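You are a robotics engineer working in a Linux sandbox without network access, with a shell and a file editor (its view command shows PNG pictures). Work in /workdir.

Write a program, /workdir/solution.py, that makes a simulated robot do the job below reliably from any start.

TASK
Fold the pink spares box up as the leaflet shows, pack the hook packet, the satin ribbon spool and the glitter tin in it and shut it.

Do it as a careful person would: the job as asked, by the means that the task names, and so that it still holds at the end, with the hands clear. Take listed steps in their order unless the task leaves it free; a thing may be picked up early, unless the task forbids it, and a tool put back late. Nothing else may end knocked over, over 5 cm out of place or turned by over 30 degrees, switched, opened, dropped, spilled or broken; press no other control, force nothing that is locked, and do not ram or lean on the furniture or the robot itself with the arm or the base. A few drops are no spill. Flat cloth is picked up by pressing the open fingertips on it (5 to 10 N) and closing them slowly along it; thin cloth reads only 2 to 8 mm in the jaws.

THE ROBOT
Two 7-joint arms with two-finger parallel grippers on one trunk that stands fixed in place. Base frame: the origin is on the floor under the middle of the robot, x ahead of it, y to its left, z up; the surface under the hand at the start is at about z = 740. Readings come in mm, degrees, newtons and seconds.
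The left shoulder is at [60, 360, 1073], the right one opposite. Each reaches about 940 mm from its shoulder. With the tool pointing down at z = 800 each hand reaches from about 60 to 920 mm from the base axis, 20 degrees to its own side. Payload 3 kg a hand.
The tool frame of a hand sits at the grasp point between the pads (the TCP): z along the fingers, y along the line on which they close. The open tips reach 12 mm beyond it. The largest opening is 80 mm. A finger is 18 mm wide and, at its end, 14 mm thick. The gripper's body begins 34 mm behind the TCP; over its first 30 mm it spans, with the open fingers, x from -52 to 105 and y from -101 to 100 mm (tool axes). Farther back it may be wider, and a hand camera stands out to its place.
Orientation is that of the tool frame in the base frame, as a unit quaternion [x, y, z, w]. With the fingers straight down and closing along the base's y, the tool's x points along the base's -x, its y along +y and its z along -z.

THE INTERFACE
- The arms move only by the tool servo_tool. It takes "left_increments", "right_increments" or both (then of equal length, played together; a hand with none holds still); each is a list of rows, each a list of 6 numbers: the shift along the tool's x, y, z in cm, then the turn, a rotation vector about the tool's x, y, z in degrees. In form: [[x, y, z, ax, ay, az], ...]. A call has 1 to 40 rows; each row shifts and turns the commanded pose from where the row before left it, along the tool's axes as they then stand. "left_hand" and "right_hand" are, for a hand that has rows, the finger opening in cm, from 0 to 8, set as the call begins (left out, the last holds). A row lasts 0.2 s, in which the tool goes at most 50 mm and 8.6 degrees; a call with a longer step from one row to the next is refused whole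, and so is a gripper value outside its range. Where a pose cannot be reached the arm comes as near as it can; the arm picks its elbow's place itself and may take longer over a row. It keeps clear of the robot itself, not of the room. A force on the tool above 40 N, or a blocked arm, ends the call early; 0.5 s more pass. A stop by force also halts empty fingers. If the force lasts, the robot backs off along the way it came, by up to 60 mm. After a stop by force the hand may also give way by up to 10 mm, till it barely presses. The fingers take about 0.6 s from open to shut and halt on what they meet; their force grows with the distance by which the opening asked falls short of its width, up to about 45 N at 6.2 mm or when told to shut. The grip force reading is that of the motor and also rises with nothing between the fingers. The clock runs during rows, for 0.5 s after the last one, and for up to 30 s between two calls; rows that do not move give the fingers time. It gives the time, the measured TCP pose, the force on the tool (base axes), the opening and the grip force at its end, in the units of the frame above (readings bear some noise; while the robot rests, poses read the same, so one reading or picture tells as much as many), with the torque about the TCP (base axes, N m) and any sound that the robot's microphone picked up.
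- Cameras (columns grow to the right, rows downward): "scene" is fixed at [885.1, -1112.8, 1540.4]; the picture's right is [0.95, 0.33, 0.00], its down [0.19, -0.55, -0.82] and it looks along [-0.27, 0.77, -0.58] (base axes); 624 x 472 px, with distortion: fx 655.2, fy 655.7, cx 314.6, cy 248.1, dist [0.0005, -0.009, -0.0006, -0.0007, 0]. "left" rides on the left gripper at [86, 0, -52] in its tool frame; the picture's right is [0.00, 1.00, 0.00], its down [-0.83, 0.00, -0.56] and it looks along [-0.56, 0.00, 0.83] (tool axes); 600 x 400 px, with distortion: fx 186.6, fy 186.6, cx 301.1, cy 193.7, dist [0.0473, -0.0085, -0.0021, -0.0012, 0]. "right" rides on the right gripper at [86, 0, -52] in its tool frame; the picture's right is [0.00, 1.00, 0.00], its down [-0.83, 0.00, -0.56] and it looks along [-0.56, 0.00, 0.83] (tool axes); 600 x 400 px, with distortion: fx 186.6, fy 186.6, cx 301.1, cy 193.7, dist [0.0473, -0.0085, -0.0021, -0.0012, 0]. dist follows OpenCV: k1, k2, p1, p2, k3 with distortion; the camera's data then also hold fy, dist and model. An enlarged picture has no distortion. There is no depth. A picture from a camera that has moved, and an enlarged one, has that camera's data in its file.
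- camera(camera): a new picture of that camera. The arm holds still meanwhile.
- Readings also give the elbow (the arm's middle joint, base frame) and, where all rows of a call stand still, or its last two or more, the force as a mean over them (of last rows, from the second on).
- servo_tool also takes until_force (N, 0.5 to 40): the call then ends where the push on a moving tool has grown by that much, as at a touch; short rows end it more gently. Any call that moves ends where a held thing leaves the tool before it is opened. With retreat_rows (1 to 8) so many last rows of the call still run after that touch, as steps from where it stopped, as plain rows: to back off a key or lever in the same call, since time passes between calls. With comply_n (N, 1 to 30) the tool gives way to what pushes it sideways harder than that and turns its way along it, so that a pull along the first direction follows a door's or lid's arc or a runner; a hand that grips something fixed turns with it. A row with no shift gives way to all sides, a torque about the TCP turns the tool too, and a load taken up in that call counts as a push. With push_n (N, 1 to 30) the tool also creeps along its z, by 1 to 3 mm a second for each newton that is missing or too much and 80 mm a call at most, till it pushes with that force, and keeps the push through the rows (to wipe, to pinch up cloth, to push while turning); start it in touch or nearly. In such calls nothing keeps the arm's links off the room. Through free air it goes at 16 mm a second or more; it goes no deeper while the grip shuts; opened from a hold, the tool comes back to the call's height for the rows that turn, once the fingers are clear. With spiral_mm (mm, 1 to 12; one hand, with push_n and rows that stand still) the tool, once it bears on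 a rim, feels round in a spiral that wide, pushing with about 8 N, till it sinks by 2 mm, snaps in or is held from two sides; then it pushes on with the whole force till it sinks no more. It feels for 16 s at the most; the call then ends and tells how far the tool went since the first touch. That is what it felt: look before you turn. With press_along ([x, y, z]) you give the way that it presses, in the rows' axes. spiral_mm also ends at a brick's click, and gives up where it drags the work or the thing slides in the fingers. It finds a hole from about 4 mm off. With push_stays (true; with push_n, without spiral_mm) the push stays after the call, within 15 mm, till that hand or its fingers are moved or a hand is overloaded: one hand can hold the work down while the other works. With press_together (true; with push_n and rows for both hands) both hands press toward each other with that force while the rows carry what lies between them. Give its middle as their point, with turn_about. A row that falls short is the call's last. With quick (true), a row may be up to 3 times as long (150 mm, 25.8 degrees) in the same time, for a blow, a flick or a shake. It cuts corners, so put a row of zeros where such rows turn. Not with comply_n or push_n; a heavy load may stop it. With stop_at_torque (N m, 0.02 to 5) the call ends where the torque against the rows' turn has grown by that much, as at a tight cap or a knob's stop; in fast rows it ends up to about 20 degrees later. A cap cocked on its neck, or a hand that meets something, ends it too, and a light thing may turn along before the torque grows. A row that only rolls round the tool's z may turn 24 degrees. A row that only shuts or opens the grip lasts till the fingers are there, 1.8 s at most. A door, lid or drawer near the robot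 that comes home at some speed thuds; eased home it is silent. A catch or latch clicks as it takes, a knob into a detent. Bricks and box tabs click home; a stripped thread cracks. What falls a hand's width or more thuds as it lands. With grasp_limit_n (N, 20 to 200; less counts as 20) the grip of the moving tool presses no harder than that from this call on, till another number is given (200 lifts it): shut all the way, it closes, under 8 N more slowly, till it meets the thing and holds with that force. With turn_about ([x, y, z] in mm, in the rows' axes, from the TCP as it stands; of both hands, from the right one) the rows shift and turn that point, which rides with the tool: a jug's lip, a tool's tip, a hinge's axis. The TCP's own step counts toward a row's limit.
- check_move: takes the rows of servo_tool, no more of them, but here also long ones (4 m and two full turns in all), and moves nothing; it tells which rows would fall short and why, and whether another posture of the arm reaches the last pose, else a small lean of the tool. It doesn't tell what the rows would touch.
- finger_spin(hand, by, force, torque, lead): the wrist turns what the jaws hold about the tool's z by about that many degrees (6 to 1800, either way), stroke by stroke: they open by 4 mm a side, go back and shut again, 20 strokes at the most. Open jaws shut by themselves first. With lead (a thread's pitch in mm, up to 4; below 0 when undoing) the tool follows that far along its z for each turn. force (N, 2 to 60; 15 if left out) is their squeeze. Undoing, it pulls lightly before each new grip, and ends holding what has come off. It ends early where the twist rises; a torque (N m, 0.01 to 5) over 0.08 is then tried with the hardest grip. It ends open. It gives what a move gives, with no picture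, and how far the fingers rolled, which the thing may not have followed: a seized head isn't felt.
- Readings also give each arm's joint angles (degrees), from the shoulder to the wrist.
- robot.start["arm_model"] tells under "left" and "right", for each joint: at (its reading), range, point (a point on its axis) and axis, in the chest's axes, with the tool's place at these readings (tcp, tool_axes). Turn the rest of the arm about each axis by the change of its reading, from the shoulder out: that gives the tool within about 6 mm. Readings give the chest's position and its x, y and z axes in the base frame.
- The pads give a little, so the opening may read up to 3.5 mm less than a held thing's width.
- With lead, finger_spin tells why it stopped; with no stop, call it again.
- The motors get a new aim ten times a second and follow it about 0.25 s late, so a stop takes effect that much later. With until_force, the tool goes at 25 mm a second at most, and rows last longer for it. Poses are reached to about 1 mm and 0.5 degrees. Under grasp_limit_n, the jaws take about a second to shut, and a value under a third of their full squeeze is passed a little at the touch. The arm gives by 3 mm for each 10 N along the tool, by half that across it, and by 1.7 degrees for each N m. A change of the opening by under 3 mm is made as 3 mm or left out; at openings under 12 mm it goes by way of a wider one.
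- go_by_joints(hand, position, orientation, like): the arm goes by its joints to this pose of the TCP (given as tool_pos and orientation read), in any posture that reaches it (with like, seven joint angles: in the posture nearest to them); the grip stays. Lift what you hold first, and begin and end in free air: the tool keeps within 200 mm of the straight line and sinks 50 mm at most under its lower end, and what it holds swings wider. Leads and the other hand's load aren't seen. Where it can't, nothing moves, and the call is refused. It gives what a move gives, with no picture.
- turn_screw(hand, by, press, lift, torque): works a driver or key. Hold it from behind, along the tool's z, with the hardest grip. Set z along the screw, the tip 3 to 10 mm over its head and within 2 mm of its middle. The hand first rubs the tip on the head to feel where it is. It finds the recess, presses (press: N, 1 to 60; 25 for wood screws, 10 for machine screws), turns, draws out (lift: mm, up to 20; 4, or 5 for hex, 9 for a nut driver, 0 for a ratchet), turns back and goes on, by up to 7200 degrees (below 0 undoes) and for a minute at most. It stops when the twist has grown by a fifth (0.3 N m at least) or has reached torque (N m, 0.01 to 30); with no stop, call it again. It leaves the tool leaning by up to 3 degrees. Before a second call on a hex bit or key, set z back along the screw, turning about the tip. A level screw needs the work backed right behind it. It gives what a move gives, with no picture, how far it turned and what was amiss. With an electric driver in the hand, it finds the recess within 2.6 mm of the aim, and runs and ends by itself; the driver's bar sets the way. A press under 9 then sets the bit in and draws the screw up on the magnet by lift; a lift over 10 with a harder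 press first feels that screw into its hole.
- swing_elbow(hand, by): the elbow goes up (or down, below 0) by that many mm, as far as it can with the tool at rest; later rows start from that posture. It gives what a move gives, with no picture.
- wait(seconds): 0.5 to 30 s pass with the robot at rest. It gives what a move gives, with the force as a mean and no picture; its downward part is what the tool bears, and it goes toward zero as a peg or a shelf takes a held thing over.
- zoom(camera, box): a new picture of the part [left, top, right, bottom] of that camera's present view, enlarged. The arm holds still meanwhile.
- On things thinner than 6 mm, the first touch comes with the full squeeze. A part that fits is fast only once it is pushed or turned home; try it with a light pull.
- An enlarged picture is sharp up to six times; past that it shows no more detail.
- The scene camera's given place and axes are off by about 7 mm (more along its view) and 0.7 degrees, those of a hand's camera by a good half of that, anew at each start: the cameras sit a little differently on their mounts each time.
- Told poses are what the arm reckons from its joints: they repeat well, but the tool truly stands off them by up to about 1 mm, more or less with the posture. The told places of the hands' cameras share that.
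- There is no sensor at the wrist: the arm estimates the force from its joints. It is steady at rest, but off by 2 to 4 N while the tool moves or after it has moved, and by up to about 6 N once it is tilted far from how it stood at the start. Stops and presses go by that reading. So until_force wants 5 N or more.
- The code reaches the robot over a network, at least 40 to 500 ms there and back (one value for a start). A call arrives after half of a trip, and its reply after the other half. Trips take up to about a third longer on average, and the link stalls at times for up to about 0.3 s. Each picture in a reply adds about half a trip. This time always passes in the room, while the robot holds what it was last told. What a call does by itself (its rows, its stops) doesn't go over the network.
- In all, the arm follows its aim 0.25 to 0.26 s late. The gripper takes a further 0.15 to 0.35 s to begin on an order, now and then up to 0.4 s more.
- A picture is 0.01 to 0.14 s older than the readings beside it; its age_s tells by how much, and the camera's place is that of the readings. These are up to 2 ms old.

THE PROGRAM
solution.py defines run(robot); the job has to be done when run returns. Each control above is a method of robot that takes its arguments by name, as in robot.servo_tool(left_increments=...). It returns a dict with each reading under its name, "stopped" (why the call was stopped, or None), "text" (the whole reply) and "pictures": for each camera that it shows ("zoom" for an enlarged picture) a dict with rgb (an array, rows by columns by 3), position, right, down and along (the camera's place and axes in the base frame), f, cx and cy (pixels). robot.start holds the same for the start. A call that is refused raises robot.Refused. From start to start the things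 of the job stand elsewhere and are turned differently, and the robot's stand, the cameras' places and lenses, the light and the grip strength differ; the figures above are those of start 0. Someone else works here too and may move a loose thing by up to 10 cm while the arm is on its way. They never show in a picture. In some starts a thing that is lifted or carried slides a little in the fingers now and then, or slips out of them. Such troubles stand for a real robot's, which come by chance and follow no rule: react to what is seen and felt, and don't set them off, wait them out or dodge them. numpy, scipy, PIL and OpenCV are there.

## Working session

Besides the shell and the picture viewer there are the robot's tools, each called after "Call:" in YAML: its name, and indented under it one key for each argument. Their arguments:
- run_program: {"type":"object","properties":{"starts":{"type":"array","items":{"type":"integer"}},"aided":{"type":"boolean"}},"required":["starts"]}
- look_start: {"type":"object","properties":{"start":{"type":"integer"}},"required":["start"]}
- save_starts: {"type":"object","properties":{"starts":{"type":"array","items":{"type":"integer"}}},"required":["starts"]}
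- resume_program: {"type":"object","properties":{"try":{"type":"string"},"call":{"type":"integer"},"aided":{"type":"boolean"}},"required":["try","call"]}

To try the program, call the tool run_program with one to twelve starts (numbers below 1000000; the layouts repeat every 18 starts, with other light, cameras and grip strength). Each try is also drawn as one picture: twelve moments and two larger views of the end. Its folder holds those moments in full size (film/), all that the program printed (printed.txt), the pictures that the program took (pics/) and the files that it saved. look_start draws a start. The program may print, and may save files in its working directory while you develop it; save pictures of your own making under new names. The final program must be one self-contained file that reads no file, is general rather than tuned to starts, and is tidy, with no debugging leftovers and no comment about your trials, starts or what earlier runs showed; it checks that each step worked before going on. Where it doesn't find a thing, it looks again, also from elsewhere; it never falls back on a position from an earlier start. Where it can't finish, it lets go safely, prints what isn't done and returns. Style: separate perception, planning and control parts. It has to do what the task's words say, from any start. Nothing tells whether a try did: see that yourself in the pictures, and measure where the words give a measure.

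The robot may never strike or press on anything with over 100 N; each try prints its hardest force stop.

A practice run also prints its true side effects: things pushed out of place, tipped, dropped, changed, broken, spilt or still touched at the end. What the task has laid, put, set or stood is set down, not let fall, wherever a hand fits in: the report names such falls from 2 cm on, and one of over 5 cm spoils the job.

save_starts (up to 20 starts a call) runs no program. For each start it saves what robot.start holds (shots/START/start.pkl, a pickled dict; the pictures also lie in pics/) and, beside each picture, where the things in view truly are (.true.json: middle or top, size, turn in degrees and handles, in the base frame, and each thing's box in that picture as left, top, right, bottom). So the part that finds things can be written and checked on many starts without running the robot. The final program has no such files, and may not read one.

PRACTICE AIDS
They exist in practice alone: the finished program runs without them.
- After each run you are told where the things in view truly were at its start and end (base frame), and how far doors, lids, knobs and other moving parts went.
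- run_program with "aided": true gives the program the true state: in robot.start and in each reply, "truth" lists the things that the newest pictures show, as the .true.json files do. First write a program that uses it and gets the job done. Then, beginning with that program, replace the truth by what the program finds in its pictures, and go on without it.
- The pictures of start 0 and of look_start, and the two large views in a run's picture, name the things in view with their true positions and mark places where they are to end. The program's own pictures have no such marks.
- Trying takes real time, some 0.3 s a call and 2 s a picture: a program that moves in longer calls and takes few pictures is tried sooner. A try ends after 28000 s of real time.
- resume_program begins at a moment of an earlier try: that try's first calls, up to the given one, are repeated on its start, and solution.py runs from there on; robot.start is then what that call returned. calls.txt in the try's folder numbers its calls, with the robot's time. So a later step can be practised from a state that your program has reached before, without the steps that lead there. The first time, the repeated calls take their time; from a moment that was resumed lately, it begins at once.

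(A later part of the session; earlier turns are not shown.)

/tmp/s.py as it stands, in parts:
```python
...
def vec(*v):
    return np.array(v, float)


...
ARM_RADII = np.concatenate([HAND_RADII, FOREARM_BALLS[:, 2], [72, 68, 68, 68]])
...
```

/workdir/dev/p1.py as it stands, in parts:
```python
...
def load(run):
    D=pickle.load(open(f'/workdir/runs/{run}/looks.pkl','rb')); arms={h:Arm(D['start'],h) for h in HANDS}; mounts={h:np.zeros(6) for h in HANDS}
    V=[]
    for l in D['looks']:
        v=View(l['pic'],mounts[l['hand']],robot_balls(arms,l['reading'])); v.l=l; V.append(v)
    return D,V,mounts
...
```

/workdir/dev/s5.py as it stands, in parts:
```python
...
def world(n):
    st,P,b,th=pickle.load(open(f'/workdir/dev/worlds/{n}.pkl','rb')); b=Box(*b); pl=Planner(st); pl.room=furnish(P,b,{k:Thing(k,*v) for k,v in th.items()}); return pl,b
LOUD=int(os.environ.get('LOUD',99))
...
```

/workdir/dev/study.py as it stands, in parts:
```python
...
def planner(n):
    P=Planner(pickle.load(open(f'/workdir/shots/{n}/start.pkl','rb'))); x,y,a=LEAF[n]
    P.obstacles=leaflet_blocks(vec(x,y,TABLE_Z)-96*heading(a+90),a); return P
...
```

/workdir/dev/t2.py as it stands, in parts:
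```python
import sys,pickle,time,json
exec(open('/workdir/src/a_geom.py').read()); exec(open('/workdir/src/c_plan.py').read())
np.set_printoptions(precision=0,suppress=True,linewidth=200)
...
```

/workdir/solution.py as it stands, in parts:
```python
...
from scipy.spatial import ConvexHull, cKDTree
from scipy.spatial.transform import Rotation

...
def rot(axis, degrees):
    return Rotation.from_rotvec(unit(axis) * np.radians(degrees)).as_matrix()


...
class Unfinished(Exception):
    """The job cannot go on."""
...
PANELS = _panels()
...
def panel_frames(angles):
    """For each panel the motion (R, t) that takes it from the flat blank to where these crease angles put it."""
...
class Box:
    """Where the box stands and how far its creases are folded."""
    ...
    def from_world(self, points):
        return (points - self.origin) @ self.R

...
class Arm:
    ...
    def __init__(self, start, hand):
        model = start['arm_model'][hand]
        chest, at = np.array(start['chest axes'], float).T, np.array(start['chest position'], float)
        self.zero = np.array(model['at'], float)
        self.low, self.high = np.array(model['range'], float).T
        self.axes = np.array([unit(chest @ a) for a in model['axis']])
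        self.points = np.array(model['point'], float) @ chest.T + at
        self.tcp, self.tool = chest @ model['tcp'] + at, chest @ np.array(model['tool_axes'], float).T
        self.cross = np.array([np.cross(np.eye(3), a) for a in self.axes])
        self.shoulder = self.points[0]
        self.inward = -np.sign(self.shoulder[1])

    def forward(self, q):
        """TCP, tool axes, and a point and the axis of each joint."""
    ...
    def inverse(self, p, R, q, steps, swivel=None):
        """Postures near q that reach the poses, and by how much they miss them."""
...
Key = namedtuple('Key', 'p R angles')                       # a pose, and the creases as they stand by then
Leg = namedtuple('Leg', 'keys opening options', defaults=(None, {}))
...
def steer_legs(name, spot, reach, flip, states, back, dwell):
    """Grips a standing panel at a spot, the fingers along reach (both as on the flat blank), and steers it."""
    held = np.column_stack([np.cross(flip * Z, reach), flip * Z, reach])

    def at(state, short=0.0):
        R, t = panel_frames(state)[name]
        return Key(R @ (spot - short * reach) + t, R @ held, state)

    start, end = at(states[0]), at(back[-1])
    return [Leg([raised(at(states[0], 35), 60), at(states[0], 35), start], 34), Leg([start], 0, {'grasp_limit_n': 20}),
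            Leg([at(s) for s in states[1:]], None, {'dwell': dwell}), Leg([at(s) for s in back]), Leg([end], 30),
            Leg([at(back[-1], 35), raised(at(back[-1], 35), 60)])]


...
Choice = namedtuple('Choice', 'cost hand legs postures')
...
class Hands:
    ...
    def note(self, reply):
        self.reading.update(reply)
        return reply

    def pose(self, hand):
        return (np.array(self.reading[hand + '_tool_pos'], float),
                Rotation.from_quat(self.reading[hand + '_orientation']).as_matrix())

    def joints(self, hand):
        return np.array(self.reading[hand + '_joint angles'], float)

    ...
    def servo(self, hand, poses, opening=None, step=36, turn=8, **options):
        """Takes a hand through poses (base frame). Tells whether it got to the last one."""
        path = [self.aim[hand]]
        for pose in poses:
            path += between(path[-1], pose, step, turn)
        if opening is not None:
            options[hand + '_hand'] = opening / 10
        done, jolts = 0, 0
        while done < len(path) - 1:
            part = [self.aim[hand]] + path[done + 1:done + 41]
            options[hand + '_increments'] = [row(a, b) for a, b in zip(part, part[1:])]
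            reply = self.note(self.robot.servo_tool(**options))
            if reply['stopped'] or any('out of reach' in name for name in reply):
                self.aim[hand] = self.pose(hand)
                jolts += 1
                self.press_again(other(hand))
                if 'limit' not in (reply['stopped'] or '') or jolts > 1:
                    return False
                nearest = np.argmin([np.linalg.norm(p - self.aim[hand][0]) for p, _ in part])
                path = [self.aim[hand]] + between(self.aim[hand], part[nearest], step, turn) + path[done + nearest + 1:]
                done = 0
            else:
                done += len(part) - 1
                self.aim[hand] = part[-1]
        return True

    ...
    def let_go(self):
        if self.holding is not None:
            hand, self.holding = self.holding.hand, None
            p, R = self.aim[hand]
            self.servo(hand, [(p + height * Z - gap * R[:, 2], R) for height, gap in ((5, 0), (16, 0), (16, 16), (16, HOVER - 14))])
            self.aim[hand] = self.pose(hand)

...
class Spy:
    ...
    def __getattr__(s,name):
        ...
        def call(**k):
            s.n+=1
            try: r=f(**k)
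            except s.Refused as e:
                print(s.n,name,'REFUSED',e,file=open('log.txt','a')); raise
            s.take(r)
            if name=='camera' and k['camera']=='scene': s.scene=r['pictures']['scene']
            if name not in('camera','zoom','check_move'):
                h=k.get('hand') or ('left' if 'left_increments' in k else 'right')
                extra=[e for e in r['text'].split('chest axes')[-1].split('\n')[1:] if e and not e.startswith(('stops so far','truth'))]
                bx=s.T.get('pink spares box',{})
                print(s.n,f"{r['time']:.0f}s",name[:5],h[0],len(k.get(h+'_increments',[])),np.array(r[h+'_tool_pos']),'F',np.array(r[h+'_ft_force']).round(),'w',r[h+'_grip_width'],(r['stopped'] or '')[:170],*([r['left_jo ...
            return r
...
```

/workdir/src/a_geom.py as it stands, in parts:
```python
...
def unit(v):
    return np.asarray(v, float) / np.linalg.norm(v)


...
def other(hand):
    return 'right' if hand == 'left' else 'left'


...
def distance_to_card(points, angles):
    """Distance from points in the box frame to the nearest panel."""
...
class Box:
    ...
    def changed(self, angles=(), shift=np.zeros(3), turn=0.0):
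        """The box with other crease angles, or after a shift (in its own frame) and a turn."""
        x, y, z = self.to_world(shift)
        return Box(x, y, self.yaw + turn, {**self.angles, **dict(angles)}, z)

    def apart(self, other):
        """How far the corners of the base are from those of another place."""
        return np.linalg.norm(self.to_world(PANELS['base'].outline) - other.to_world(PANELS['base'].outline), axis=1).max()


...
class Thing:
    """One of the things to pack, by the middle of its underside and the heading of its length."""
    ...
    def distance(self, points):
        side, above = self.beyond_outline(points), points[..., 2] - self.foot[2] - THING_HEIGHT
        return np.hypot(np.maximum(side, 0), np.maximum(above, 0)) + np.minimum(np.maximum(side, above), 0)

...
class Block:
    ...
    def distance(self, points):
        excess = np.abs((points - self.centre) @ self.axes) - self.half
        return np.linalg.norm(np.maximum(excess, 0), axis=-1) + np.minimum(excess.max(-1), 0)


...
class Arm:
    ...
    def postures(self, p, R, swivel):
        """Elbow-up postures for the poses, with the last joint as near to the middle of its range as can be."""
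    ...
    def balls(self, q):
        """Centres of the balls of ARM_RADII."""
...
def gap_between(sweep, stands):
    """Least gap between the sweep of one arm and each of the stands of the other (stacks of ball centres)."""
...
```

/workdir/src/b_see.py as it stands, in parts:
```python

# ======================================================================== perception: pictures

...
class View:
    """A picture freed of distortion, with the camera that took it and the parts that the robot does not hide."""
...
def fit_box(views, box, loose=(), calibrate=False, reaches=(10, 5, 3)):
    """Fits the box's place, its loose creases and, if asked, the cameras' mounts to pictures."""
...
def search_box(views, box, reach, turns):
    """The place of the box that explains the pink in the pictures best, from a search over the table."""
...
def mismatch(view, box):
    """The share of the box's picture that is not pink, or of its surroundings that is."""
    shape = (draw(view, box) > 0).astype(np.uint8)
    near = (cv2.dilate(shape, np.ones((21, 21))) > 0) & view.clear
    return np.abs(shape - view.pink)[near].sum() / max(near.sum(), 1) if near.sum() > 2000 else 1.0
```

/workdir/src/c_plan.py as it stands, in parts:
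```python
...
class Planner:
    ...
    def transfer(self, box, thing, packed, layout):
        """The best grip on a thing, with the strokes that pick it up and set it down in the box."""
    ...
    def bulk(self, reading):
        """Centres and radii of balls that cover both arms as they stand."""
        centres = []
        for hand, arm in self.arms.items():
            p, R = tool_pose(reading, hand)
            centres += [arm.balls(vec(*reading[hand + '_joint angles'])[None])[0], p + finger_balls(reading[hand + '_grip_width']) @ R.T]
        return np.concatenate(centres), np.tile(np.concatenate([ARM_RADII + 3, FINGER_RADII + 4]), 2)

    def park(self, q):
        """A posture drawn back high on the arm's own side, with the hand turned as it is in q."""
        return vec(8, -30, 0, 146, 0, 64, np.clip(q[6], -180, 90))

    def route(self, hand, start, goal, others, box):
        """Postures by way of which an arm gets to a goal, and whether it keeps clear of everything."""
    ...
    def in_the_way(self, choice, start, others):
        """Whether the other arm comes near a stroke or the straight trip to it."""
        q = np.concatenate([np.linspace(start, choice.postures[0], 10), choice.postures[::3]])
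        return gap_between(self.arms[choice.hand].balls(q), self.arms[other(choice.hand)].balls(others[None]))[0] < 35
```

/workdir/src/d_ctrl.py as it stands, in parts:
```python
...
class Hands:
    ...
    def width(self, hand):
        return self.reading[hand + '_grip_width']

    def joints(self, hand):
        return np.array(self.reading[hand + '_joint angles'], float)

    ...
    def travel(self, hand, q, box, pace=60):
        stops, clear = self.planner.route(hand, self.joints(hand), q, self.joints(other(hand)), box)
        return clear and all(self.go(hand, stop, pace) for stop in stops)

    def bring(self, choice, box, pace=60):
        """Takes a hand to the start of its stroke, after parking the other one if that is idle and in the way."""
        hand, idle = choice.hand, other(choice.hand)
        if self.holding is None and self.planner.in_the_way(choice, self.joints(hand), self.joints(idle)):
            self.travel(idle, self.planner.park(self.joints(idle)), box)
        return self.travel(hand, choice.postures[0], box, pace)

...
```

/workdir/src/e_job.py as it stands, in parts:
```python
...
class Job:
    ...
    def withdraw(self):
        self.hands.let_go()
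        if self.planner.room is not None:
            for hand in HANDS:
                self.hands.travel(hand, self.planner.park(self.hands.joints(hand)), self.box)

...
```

```bash
cd /workdir; export OMP_NUM_THREADS=1 OPENBLAS_NUM_THREADS=1; cat >> src/b_see.py <<'E'


def misfit(views, box):
    return np.mean([mismatch(view, box) for view in views])


def follow_box(views, box, creases):
    """The box as the pictures show it, starting from how it is expected to be."""
    box = fit_box(views, box, reaches=(8, 4))[0]
    for name in creases[:1]:
        box = min((box.changed({name: angle}) for angle in [box.angles[name], *range(0, 120, 4)]), key=lambda box: misfit(views, box))
    if misfit(views, box) > 0.09:
        moved = fit_box(views, search_box(views, box, 130, np.arange(-40, 41, 5.0)))[0]
        box = min(box, moved, key=lambda box: misfit(views, box))
    return fit_box(views, box, creases, reaches=(4, 3))[0]
E
cat > dev/h.py <<'E'

# ---- practice harness
import pickle, time, traceback, base64, zlib
np.set_printoptions(precision=1,suppress=True,linewidth=250)
NAMES={'left side':'side-','right side':'side+','left front ear':'front ear-','right front ear':'front ear+','left back ear':'back ear-','right back ear':'back ear+','front wall':'front','wall top':'top','inner wall':'inner','back wall':'back','lid':'lid','lid flap':'flap','left lid wing':'wing-','right lid wing':'wing+'}
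def short(n): return n.replace('front ear','fe').replace('back ear','be').replace('side','s').replace('wing','w')
def iv(v): return '['+' '.join(f'{x:.0f}' for x in np.ravel(v))+']'
class Spy:
    def __init__(s,robot): s.r=robot; s.start=dict(robot.start); s.Refused=robot.Refused; s.T={}; s.fresh={}; s.n=0; s.t=0; s.take(robot.start); s.t0=time.time(); s.pics={}
    def take(s,r):
        tr=r.get('truth'); s.t=r.get('time',s.t)
        if tr:
            things=tr['things'] if isinstance(tr,dict) and 'things' in tr else tr
            if isinstance(things,dict): things=[t for v in things.values() for t in (v['things'] if isinstance(v,dict) else v)]
            s.fresh={}
            for t in things:
                n=t['name'].replace('pink spares box ',''); s.T[NAMES.get(n,n)]=t; s.fresh[NAMES.get(n,n)]=t
    def angles(s): return {k:t['now'] for k,t in s.fresh.items() if 'now' in t}
    def ang(s): return ' '.join(f'{short(k)}={v:.0f}' for k,v in sorted(s.angles().items()) if abs(v)>1.5)
    def box(s,angles):
        if 'pink spares box' not in s.fresh: return None
        t=s.fresh['pink spares box']; b=Box(*t['centre'][:2],t['yaw'],{**angles,**s.angles()}); A=[];B=[]
        for n,(R,tt) in panel_frames(b.angles).items():
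            if n in s.fresh and n in('side+','side-','front','back','lid','flap') and (PANELS[n].parent=='base' or PANELS[n].parent in s.fresh): A.append((R@PANELS[n].hinge+tt)[:2]); B.append(s.fresh[n]['pivot'][:2])
        if len(A)>=2:
            A=np.array(A+[[0,0]]);B=np.array(B+[t['centre'][:2]]); a=A-A.mean(0); c=B-B.mean(0)
            yaw=np.degrees(np.arctan2((a[:,0]*c[:,1]-a[:,1]*c[:,0]).sum(),(a*c).sum())); o=B.mean(0)-rot(Z,yaw)[:2,:2]@A.mean(0); b=Box(*o,yaw,b.angles)
        return b
    def __getattr__(s,name):
        f=getattr(s.r,name)
        def call(**k):
            s.n+=1
            try: r=f(**k)
            except s.Refused as e:
                s.say(name,'REFUSED',str(e)[:90]); raise
            s.take(r)
            if name not in('camera','zoom','check_move'):
                h=k.get('hand') or ('left' if 'left_increments' in k else 'right'); bx=s.T.get('pink spares box',{})
                odd=((r['stopped'] or '').replace('the force on the tool passed its limit','F').split('(the readings')[0][:110]+' '.join(kk[:30]+':'+str(v)[:90] for kk,v in r.items() if 'out of reach' in kk or kk=='heard'))
                print(s.n,f"{r['time']:.0f}s",name[:2],h[0],len(k.get(h+'_increments',[])),iv(s.job.box.from_world(np.array(r[h+'_tool_pos'])) if s.job.box else r[h+'_tool_pos']),'F',iv(s.job.box.R.T@r[h+'_ft_force'] if s.job.box else 0),f"w{r[h+'_grip_width']:.0f}",odd,'|',iv([*bx.get('centre',[0,0])[:2],bx.get('yaw',0)]),s.ang(),file=open('calls.log','a'))
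                if odd: s.say('!',h[0],odd)
            return r
        return call
    def say(s,*a):
        for f in('log.txt','calls.log'): print(f'#{s.n} {s.t:.0f}s',*a,file=open(f,'a'))
def plain(b): return None if b is None else (*b.origin[:2],b.yaw,dict(b.angles),b.origin[2])
def keep(**k): pickle.dump(k,open('data.pkl','ab'))
def wrap(cls,name):
    def deco(f):
        old=getattr(cls,name); setattr(cls,name,lambda *a,**k:f(old,*a,**k))
    return deco
def run(robot):
    spy=Spy(robot); say=spy.say
    if 'STATE' in globals(): S=pickle.loads(zlib.decompress(base64.b64decode(STATE))); spy.start={**S['start'],**spy.start}; spy.n=S['n']
    job=spy.job=Job(spy); cloud=[]; keep(kind='start',start={k:v for k,v in spy.start.items() if k not in('pictures','truth')})
    @wrap(Eyes,'view')
    def _(old,E,hand):
        r=E.hands.note(spy.camera(camera=hand)); pic=r['pictures'][hand]; v=View(pic,E.mounts[hand],E.planner.bulk(E.hands.reading)); v.n=spy.n; v.truth=spy.angles(); v.true=spy.box({})
        keep(kind='view',n=spy.n,hand=hand,pic={**pic,'rgb':cv2.imencode('.jpg',pic['rgb'],[cv2.IMWRITE_JPEG_QUALITY,98,cv2.IMWRITE_JPEG_SAMPLING_FACTOR,cv2.IMWRITE_JPEG_SAMPLING_FACTOR_444])[1]},reading={k:x for k,x in E.hands.reading.items() if k[:4] in('left','righ')},true=plain(v.true),things={k:spy.fresh[k] for k in SHAPES if k in spy.fresh})
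        return v
    @wrap(Eyes,'track')
    def _(old,E,hands,creases=()):
        exp=E.box; views=old(E,hands,creases); est=E.box; A={k:x for v in views for k,x in v.truth.items()}; tb=next((v.true for v in views if v.true),None); tb=tb and tb.changed({**exp.angles,**A})
        keep(kind='track',views=[v.n for v in views],expected=plain(exp),creases=list(creases),true=plain(tb),seen=A,mounts=E.mounts,est=plain(est))
        off=est.apart(tb) if tb else 0; bad=[k for k in set(creases)|set(A) if k in A and abs(A[k]-est.angles.get(k,0))>7]
        if creases or off>3.5 or est.apart(exp)>5: say('  see',''.join(h[0] for h in hands),f'moved {est.apart(exp):.0f} off {off:.1f} fit {misfit(views,est):.2f}',*[f"{short(k)} {est.angles.get(k,0):.0f}/{A.get(k,np.nan):.0f}" for k in list(creases)[:3]+[k for k in bad if k not in list(creases)[:3]]])
        if CHEAT and tb: E.box=(est if off<3.5 else tb).changed(tb.angles)
        return views
    @wrap(Eyes,'map_room')
    def _(old,E,sets,views):
        global furnish
        f=furnish
        def g(p,*a): cloud[:]=[p[np.unique(np.round(p/4),axis=0,return_index=True)[1]].astype(np.float32)]; return f(p,*a)
        furnish=g; old(E,sets,views); furnish=f; tb=spy.box({})
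        say('room',len(views),f'off {E.box.apart(tb) if tb else -1:.1f}',iv([*E.box.origin[:2],E.box.yaw]),*[k[0]+iv(t.foot[:2]-spy.T.get(k,{'centre':np.zeros(3)})['centre'][:2]) for k,t in E.planner.room.things.items()],len(E.planner.room.fixtures))
        pickle.dump(({k:v for k,v in spy.start.items() if k not in('pictures','truth')},cloud[0],plain(E.box)[:3],{k:(t.foot,t.yaw) for k,t in E.planner.room.things.items()}),open('world.pkl','wb'))
    @wrap(Eyes,'spot')
    def _(old,E,views,name,middle,half):
        ok=old(E,views,name,middle,half); t=E.planner.room.things.get(name); say('  spot',name[:4],ok,*([iv(t.foot[:2]),iv(spy.T[name]['centre']) if name in spy.T else ''] if ok else [])); keep(kind='spot',views=[v.n for v in views],name=name,middle=middle); return ok
    @wrap(Eyes,'in_box')
    def _(old,E,views,name):
        t=old(E,views,name); say('  in box',name[:4],t and iv(t.foot[:2]),iv(E.box.from_world(np.array(spy.T[name]['centre'],float))) if name in spy.T else ''); keep(kind='in_box',views=[v.n for v in views],name=name,box=plain(E.box)); return t
    @wrap(Job,'make')
    def _(old,J,stroke): say(stroke.what.upper()); return old(J,stroke)
    @wrap(Job,'follow')
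    def _(old,J,c,out):
        h=J.hands.holding; ok=old(J,c,out); say(f'  {"ok" if ok else "FAILED"} {c.hand[0]} cost {c.cost:.0f}',*(['hold',iv(h.legs[0].keys[-1].p[:2]),iv(10*h.legs[0].keys[-1].R[:,0])] if h else [])); return ok
    @wrap(Hands,'travel')
    def _(old,H,hand,*a):
        ok=old(H,hand,*a)
        if not ok: say('  NO WAY',hand)
        return ok
    @wrap(Planner,'better_place')
    def _(old,P,box,strain):
        t=time.time(); m=old(P,box,strain)
        if m or time.time()-t>15: say('MOVE',*([iv(m[0][:2]),m[1]] if m else ['none']),f'{time.time()-t:.0f}s')
        return m
    @wrap(Planner,'transfer')
    def _(old,P,*a):
        r=old(P,*a); spy.transfer=r; return r
    @wrap(Job,'pick')
    def _(old,J,name):
        say('PICK',name); r=old(J,name); say('  ',r and r[:2],f'cost {spy.transfer.cost:.0f}',r and J.hands.width(r[0])); return r
    count=[0]
    def step(old,J,what):
        count[0]+=1
        if 'STATE' in globals() and count[0]<S['count']: return
        if count[0]>LAST: raise Unfinished('practice stop')
        H=J.hands; h=H.holding
        keep(kind='state',n=spy.n,count=count[0],start={k:v for k,v in spy.start.items() if k not in('pictures','truth')},mounts=J.eyes.mounts,box=plain(J.box),cloud=cloud[0],flat=spy.flat,things={k:(t.foot,t.yaw) for k,t in J.planner.room.things.items()},packed={k:(t.foot,t.yaw) for k,t in J.packed.items()},layout=J.layout,aim=H.aim,holding=h and h.hand,reading={k:x for k,x in H.reading.items() if k[:4] in('left','righ')})
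        print(f'#{spy.n} step {count[0]} real {time.time()-spy.t0:.0f}',file=open('calls.log','a')); return old(J,what)
    wrap(Job,'do')(step); wrap(Job,'pack')(step)
    @wrap(Eyes,'survey')
    def _(old,E):
        if 'STATE' not in globals():
            ok=old(E); spy.flat=(plain(E.box),{k:(t.foot,t.yaw) for k,t in E.planner.room.things.items()}) if ok else None; return ok
        J=job; E.mounts=S['mounts']; E.box=Box(*S['box']); cloud[:]=[S['cloud']]; spy.flat=S['flat']; T=lambda d:{k:Thing(k,*v) for k,v in d.items()}
        J.planner.room=furnish(S['cloud'].astype(float),Box(*S['flat'][0]),T(S['flat'][1])); J.planner.room.things=T(S['things']); J.packed=T(S['packed']); J.layout=S['layout']; J.hands.aim=S['aim']; J.hands.reading={**S['reading'],**J.hands.reading}
        if S['holding']: J.hands.holding=Choice(0,S['holding'],[Leg([Key(np.zeros(3),np.eye(3),{})],0,{'hold':20})],None); J.hands.let_go()
        return True
    try: job.run(); say('DONE',spy.ang())
    except (Unfinished,robot.Refused) as e: say('UNFINISHED',e); print('unfinished',e)
    except Exception: say('CRASH',traceback.format_exc()[-900:])
    job.withdraw(); say('end real',round(time.time()-spy.t0))
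E
cat > mk.sh <<'E'
#!/bin/bash
# ./mk.sh CHEAT [LAST] [run_dir step]: practice build
cd /workdir; { cat src/[a-e]_*.py; echo "CHEAT=${1:-0}; LAST=${2:-99}"; [ -n "$3" ] && python3 dev/state.py $3 $4; cat dev/h.py $EXTRA; } > solution.py; python3 -m py_compile solution.py
E
cat > dev/state.py <<'E'
import sys,pickle,zlib,base64
f=open(f'/workdir/runs/{sys.argv[1]}/data.pkl','rb')
while True:
    d=pickle.load(f)
    if d['kind']=='state' and d['count']==int(sys.argv[2]): break
print('STATE=',base64.b64encode(zlib.compress(pickle.dumps(d)))); print('resume at call',d['n'],file=sys.stderr)
E
cat > dev/fake.py <<'E'
"""kinematic stand-in for smoke tests of the control flow: python3 dev/fake.py N (needs dev/worlds/N.pkl)"""
import sys,pickle,json,os,numpy as np
os.makedirs(f'/tmp/fk{sys.argv[1]}',exist_ok=True); os.chdir(f'/tmp/fk{sys.argv[1]}'); [open(f,'w') for f in('log.txt','calls.log','data.pkl')]
G={}; exec(compile(open('/workdir/solution.py').read(),'solution.py','exec'),G); Rot=G['Rotation']; n=sys.argv[1]
st,P,b,th=pickle.load(open(f'/workdir/dev/worlds/{n}.pkl','rb'))
class Fake:
    class Refused(Exception): pass
    def __init__(s):
        s.start={**st,'pictures':pickle.load(open(f'/workdir/shots/{n}/start.pkl','rb'))['pictures']}
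        s.A={h:G['Arm'](s.start,h) for h in('left','right')}; s.q={h:s.A[h].zero.copy() for h in s.A}; s.t=0; s.cmd={h:s.fk(h) for h in s.A}; s.w={h:80. for h in s.A}; s.grip=0
    def fk(s,h): p,R,_,_=s.A[h].forward(s.q[h][None]); return p[0],R[0]
    def rep(s,**k):
        r={k:v for k,v in s.start.items() if k not in('pictures','arm_model')}; r.update(time=s.t,text='click',stopped=None,**k)
        for h in s.A: p,R=s.fk(h); r.update({h+'_tool_pos':p.tolist(),h+'_orientation':Rot.from_matrix(R).as_quat().tolist(),h+'_joint angles':s.q[h].tolist(),h+'_grip_width':s.w[h]})
        return r
    def servo_tool(s,**k):
        json.dumps(k)
        for h in s.A:
            rows=k.get(h+'_increments')
            if not rows: continue
            assert len(rows)<=40
            if h+'_hand' in k: assert 0<=k[h+'_hand']<=8; s.w[h]=k[h+'_hand']*10 or (s.w[h]-(20 if s.w[h] in(80,58,70,61) else 11) if k.get('grasp_limit_n')==24 else 0)
            for r in np.array(rows):
                assert np.linalg.norm(r[:3])<=5*(3 if k.get('quick') else 1) and np.linalg.norm(r[3:])<=8.6*(3 if k.get('quick') else 1),r
                p,R=s.cmd[h]; s.cmd[h]=(p+R@r[:3]*10,R@Rot.from_rotvec(r[3:],degrees=True).as_matrix())
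                q,e=s.A[h].inverse(s.cmd[h][0][None],s.cmd[h][1][None],s.q[h][None],5); s.q[h]=q[0]; s.t+=.2
                if e[0]>2: s.cmd[h]=s.fk(h); return s.rep(**{h+' hand out of reach':str(q.round())})
        s.t+=.7; return s.rep()
    def go_by_joints(s,hand,position,orientation,like):
        s.t+=2+np.abs(np.array(like)-s.q[hand]).max()/50; s.q[hand]=np.array(like); s.cmd[hand]=s.fk(hand); return s.rep()
    def wait(s,seconds): s.t+=seconds; return s.rep()
    def camera(s,camera): return s.rep(pictures=s.start['pictures'])
G['GIVE']*=0; box=G['Box'](*b)
G.update(follow_box=lambda v,b,c:b,search_box=lambda *a:box,fit_box=lambda v,b,*a,**k:(b,),mismatch=lambda v,b:0,stereo_points=lambda v:0,confirmed=lambda c:P,
  find_thing=lambda v,name,m,half,cell,free:(G['Thing'](name,*th[name]),1))
G['Eyes'].in_box=lambda E,v,name:E.robot.transfer.slots[0][1]
f=Fake(); G['run'](f); print(open('log.txt').read())
E
./mk.sh 1; (python3 dev/fake.py 13 > /tmp/f13 2>&1 & python3 dev/fake.py 2 > /tmp/f2 2>&1; wait); grep -v '  see\|  ok\|  spot\|in box' /tmp/f13 | cut -c1-150 | tr '\n' ';'; echo;  grep  '!\|NO\|FAIL\|CRASH\|UNF\|DONE\|end\|Err' /tmp/f2 | cut -c1-200
```

```text
#14 7s room 8 off -1.0 [622 -194 51] h[785 -81] s[734 0] g[863 -120] 3;#35 46s room 15 off -1.0 [622 -194 51] h[785 -81] s[734 0] g[863 -120] 3;#35 46s PRISE UP THE SIDE+;#55 87s PRISE UP THE SIDE-;#76 131s FOLD THE SIDE- OVER;#84 149s FOLD THE SIDE+ OVER;#100 182s TURN THE FRONT EAR+ IN;#120 223s TURN THE FRONT EAR- IN;#131 246s PRISE UP THE INNER;#152 283s FOLD THE INNER OVER;#161 303s LIFT THE FRONT WALL;#173 320s ROLL THE INNER WALL IN;#195 348s TURN THE BACK EAR+ IN;#215 390s TURN THE BACK EAR- IN;#235 432s PRISE UP THE WING+;#256 470s PRISE UP THE WING-;#278 509s PRISE UP THE FLAP;#301 550s FOLD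 THE FLAP OVER;#317 582s FOLD THE WING- OVER;#334 616s FOLD THE WING+ OVER;#350 649s LIFT THE BACK WALL;#369 681s STAND THE BACK WALL UP;#380 703s PICK hook packet;#389 718s    ('right', Grip(across=0, lean=0)) cost 1 60.0;#396 726s PICK satin ribbon spool;#402 733s    ('right', Grip(across=0, lean=0)) cost 1 50.0;#409 741s PICK glitter tin;#416 755s    ('right', Grip(across=0, lean=-21)) cost 4 41.0;#424 767s MOVE [26 15] 18 16s;#432 775s SHUT THE LID;#453 812s DONE ;#456 819s end real 53;;
#24 25s   NO WAY left
#326 583s   NO WAY left
#327 584s   NO WAY left
#328 585s   NO WAY left
#329 586s   NO WAY left
#330 588s   NO WAY left
#331 589s   NO WAY left
#331 589s   NO WAY left
#339 598s   NO WAY left
#362 636s   NO WAY left
#381 677s   NO WAY left
#382 678s   NO WAY left
#383 679s   NO WAY left
#476 832s DONE 
#478 838s end real 59
```

```bash
cd /workdir; export OMP_NUM_THREADS=1 OPENBLAS_NUM_THREADS=1; python3 - <<'E'
p='/workdir/dev/h.py'; s=open(p).read()
s=s.replace("""        if not ok: say('  NO WAY',hand)
""","""        if not ok:
            P=H.planner; arm=P.arms[hand]; stops,_=P.route(hand,H.joints(hand),a[0],H.joints(other(hand)),a[1]); q=np.concatenate([np.linspace(x,y,17) for x,y in zip([H.joints(hand)]+stops,stops)]); B=arm.balls(q)
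            st=P.arms[other(hand)].balls(H.joints(other(hand))[None]); g=np.array([gap_between(x[None],st)[0] for x in B]); r=(P.room.distance(B)-ARM_RADII).min(1); c=(distance_to_card(a[1].from_world(B),a[1].angles)-ARM_RADII).min(1)
            say('  NO WAY',hand,len(stops),*[f'{n} {x[0]:.0f}/{x.min():.0f}@{x.argmin()}/{x[-1]:.0f}' for n,x in(('arm',g),('room',r),('card',c))],iv(H.joints(hand)),iv(a[0]),iv(H.joints(other(hand))))
""")
open(p,'w').write(s)
E
./mk.sh 1; (python3 dev/fake.py 2 > /tmp/f2 2>&1 & python3 dev/fake.py 1 > /tmp/f1 2>&1; wait); grep -h -B1 '!\|NO\|FAIL\|CRASH\|UNF\|Err' /tmp/f2 /tmp/f1| cut -c1-200
```

```text
#14 7s room 8 off -1.0 [530 -120 208] h[797 -201] s[617 54] g[902 -162] 3
#24 25s   NO WAY left 1 arm 8/-21@13/-19 room 287/239@15/250 card 221/204@12/206 [46 31 7 97 -5 53 82] [48 48 -0 64 -4 82 -194] [2 -30 5 146 3 64 -4]
--
#324 579s FOLD THE WING+ OVER
#326 583s   NO WAY left 1 arm 7/1@2/89 room 256/150@16/150 card 85/67@12/83 [47 48 6 87 -50 19 -118] [41 48 0 83 47 36 93] [12 -30 -3 146 -2 64 -178]
#327 584s   NO WAY left 1 arm 7/1@2/87 room 256/150@16/150 card 85/67@12/83 [47 48 6 87 -50 19 -118] [41 48 0 83 47 36 93] [11 -30 -3 146 -2 64 -177]
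#328 585s   NO WAY left 1 arm 8/0@2/86 room 256/150@16/150 card 85/67@12/83 [47 48 6 87 -50 19 -118] [41 48 0 83 47 36 93] [11 -30 -3 146 -2 64 -176]
#329 586s   NO WAY left 1 arm 8/-0@2/84 room 256/150@16/150 card 85/67@12/83 [47 48 6 87 -50 19 -118] [41 48 0 83 47 36 93] [11 -30 -3 146 -1 64 -174]
#329 586s MOVE [26 15] -18 5s
#330 588s   NO WAY left 1 arm 9/-1@3/108 room 256/171@16/171 card 85/85@0/114 [47 48 6 87 -50 19 -118] [44 26 0 114 0 40 -109] [11 -30 -2 146 -1 64 -173]
#330 588s MOVE [26 15] -18 5s
#331 589s   NO WAY left 1 arm 10/-0@3/108 room 256/171@13/186 card 85/77@6/114 [47 48 6 87 -50 19 -118] [44 26 0 114 0 40 71] [10 -30 -2 146 -1 64 -172]
#331 589s MOVE [26 15] -18 5s
#331 589s   NO WAY left 1 arm 10/-6@1/391 room 256/96@14/103 card 85/85@0/330 [47 48 6 87 -50 19 -118] [8 -30 0 146 0 64 -118] [10 -30 -2 146 -1 64 -172]
--
#339 598s FOLD THE WING+ OVER
#339 598s   NO WAY left 2 arm -71/-82@2/256 room 256/103@33/103 card 86/86@0/328 [47 48 6 87 -50 19 -118] [8 -30 0 146 0 64 -118] [27 14 5 133 -2 33 -156]
--
#356 624s FOLD THE WING+ OVER
#362 636s   NO WAY left 1 arm 483/-8@14/31 room 103/103@0/367 card 327/128@16/128 [15 -30 -7 146 -4 64 -115] [68 47 -0 76 -2 55 61] [1 36 -1 115 6 62 5]
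--
#378 671s LIFT THE BACK WALL
#381 677s   NO WAY left 1 arm 4/-22@3/167 room 353/213@16/213 card 120/120@0/149 [64 45 3 83 -15 48 67] [44 12 0 129 29 32 -78] [8 -30 0 146 0 64 -148]
#382 678s   NO WAY left 1 arm 4/-5@3/172 room 353/225@16/225 card 120/120@0/165 [64 45 3 83 -15 48 67] [48 9 0 137 7 16 -12] [8 -30 0 146 0 64 -148]
#383 679s   NO WAY left 1 arm 4/-22@3/131 room 353/221@16/221 card 120/120@0/164 [64 45 3 83 -15 48 67] [44 12 0 129 29 32 102] [8 -30 0 146 -0 64 -148]
```

```bash
cd /workdir; export OMP_NUM_THREADS=1 OPENBLAS_NUM_THREADS=1; python3 - <<'E'
p='/workdir/src/c_plan.py'; s=open(p).read()
a=s.index("    def park(self, q):"); 
s=s[:a]+'''    def park(self, q, outward=0):
        """A posture drawn back high on the arm's own side, with the hand turned as it is in q."""
        return vec(8 - outward, -30, 0, 146, 0, 64, np.clip(q[6], -180, 90))

    def route(self, hand, start, goal, others, box):
        """Postures by way of which an arm gets to a goal, and whether it keeps clear of everything."""
        arm = self.arms[hand]
        stand = self.arms[other(hand)].balls(others[None])

        def lifted(q):
            p, R, _, _ = arm.forward(q[None])
            return arm.inverse(p + 110 * Z + 50 * unit(arm.shoulder - p[0]), R, q[None], 8)[0][0]

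        def rolled_like(q, model):
            return np.append(q[:6], model[6])

        def gap(stops):
            q = np.concatenate([np.linspace(a, b, 17)[1:] for a, b in zip(stops, stops[1:])])
            p, R, _, _ = arm.forward(q)
            balls = arm.balls(q)
            tips = p[:, None] + np.outer((-1, 0, 1), 40 * Y) @ R.transpose(0, 2, 1)
            bulk, radii = np.concatenate([tips, balls], 1), np.concatenate([[22] * 3, ARM_RADII])
            card = distance_to_card(box.from_world(bulk), box.angles) - radii
            return min(gap_between(balls, stand)[0], (self.room.distance(bulk) - radii).min(), card.min() + 10)

        up, down, far = lifted(start), lifted(goal), self.park(start)
        routes = [[], [up], [down], [up, down], [rolled_like(down, start), down], [up, rolled_like(up, goal)], [far], [far, self.park(goal)]]
        routes += [before + [self.park(start, outward), self.park(goal, outward)] + after
                   for outward in (0, 30) for before in ([], [up]) for after in ([], [down])]
        enough, best = min(gap([start, start]), gap([goal, goal]), 30) - 2, (-np.inf, None)
        for stops in routes:
            score = gap([start, *stops, goal])
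            if score > best[0] + 2:
                best = score, stops + [goal]
            if score >= enough:
                break
        return best[1], best[0] >= min(enough, 3)

    def out_of_the_way(self, choice, start, idle):
        """Where the idle arm should stand for a stroke of the other and the trip to it: as it does, or parked."""
        arm = self.arms[other(choice.hand)]
        sweep = self.arms[choice.hand].balls(np.concatenate([np.linspace(start, choice.postures[0], 12), choice.postures[::3]]))
        places = np.array([idle] + [self.park(idle, outward) for outward in (0, 25, 50)])
        balls = arm.balls(places)
        gaps = np.minimum(gap_between(sweep, balls), 2 * (self.room.distance(balls) - ARM_RADII).min(1))
        return places[np.argmax(np.minimum(gaps, (40, 70, 70, 70)) + (30, 0, 0, 0))]
'''
open(p,'w').write(s)
p='/workdir/src/d_ctrl.py'; s=open(p).read()
s=s.replace('''        if self.holding is None and self.planner.in_the_way(choice, self.joints(hand), self.joints(idle)):
            self.travel(idle, self.planner.park(self.joints(idle)), box)
''','''        if self.holding is None:
            self.travel(idle, self.planner.out_of_the_way(choice, self.joints(hand), self.joints(idle)), box)
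''')
s=s.replace('''        stops, clear = self.planner.route(''','''        if np.abs(q - self.joints(hand)).max() < 0.3:
            return True
        stops, clear = self.planner.route(''')
open(p,'w').write(s)
E
./mk.sh 1; for p in "2 1" "0 7" ; do for n in $p; do python3 dev/fake.py $n > /tmp/f$n 2>&1 & done; wait; done; grep -h -B1 '!\|NO\|FAIL\|CRASH\|UNF\|Err\|DONE' /tmp/f2 /tmp/f1 /tmp/f0 /tmp/f7| cut -c1-200
```

```text
#436 778s   see lr moved 0 off 0.0 fit 0.00 back 88/nan lid 93/nan flap 86/nan
#436 778s DONE 
--
#463 835s   see lr moved 0 off 0.0 fit 0.00 back 88/nan lid 93/nan flap 86/nan
#463 835s DONE 
--
#498 880s   see lr moved 0 off 0.0 fit 0.00 back 88/nan lid 93/nan flap 86/nan
#498 880s DONE 
#498 880s   NO WAY left 4 arm 57/-54@19/358 room 299/-32@32/121 card 128/128@0/318 [74 52 -14 72 -43 53 102] [8 -30 0 146 0 64 90] [-24 29 40 113 -37 52 -151]
--
#459 821s   see lr moved 0 off 0.0 fit 0.00 back 88/nan lid 93/nan flap 86/nan
#459 821s DONE 
```

```bash
cd /workdir && ls && wc -l src/*.py dev/h.py && cat mk.sh
```

```text
__pycache__
dev
mk.sh
pics
runs
shots
solution.py
src
start0
   371 src/a_geom.py
   230 src/b_see.py
   117 src/b_world.py
   630 src/c_plan.py
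   181 src/d_ctrl.py
   283 src/e_job.py
   127 dev/h.py
  1939 total
#!/bin/bash
# ./mk.sh CHEAT [LAST] [run_dir step]: practice build
cd /workdir; { cat src/[a-e]_*.py; echo "CHEAT=${1:-0}; LAST=${2:-99}"; [ -n "$3" ] && python3 dev/state.py $3 $4; cat dev/h.py $EXTRA; } > solution.py; python3 -m py_compile solution.py
```

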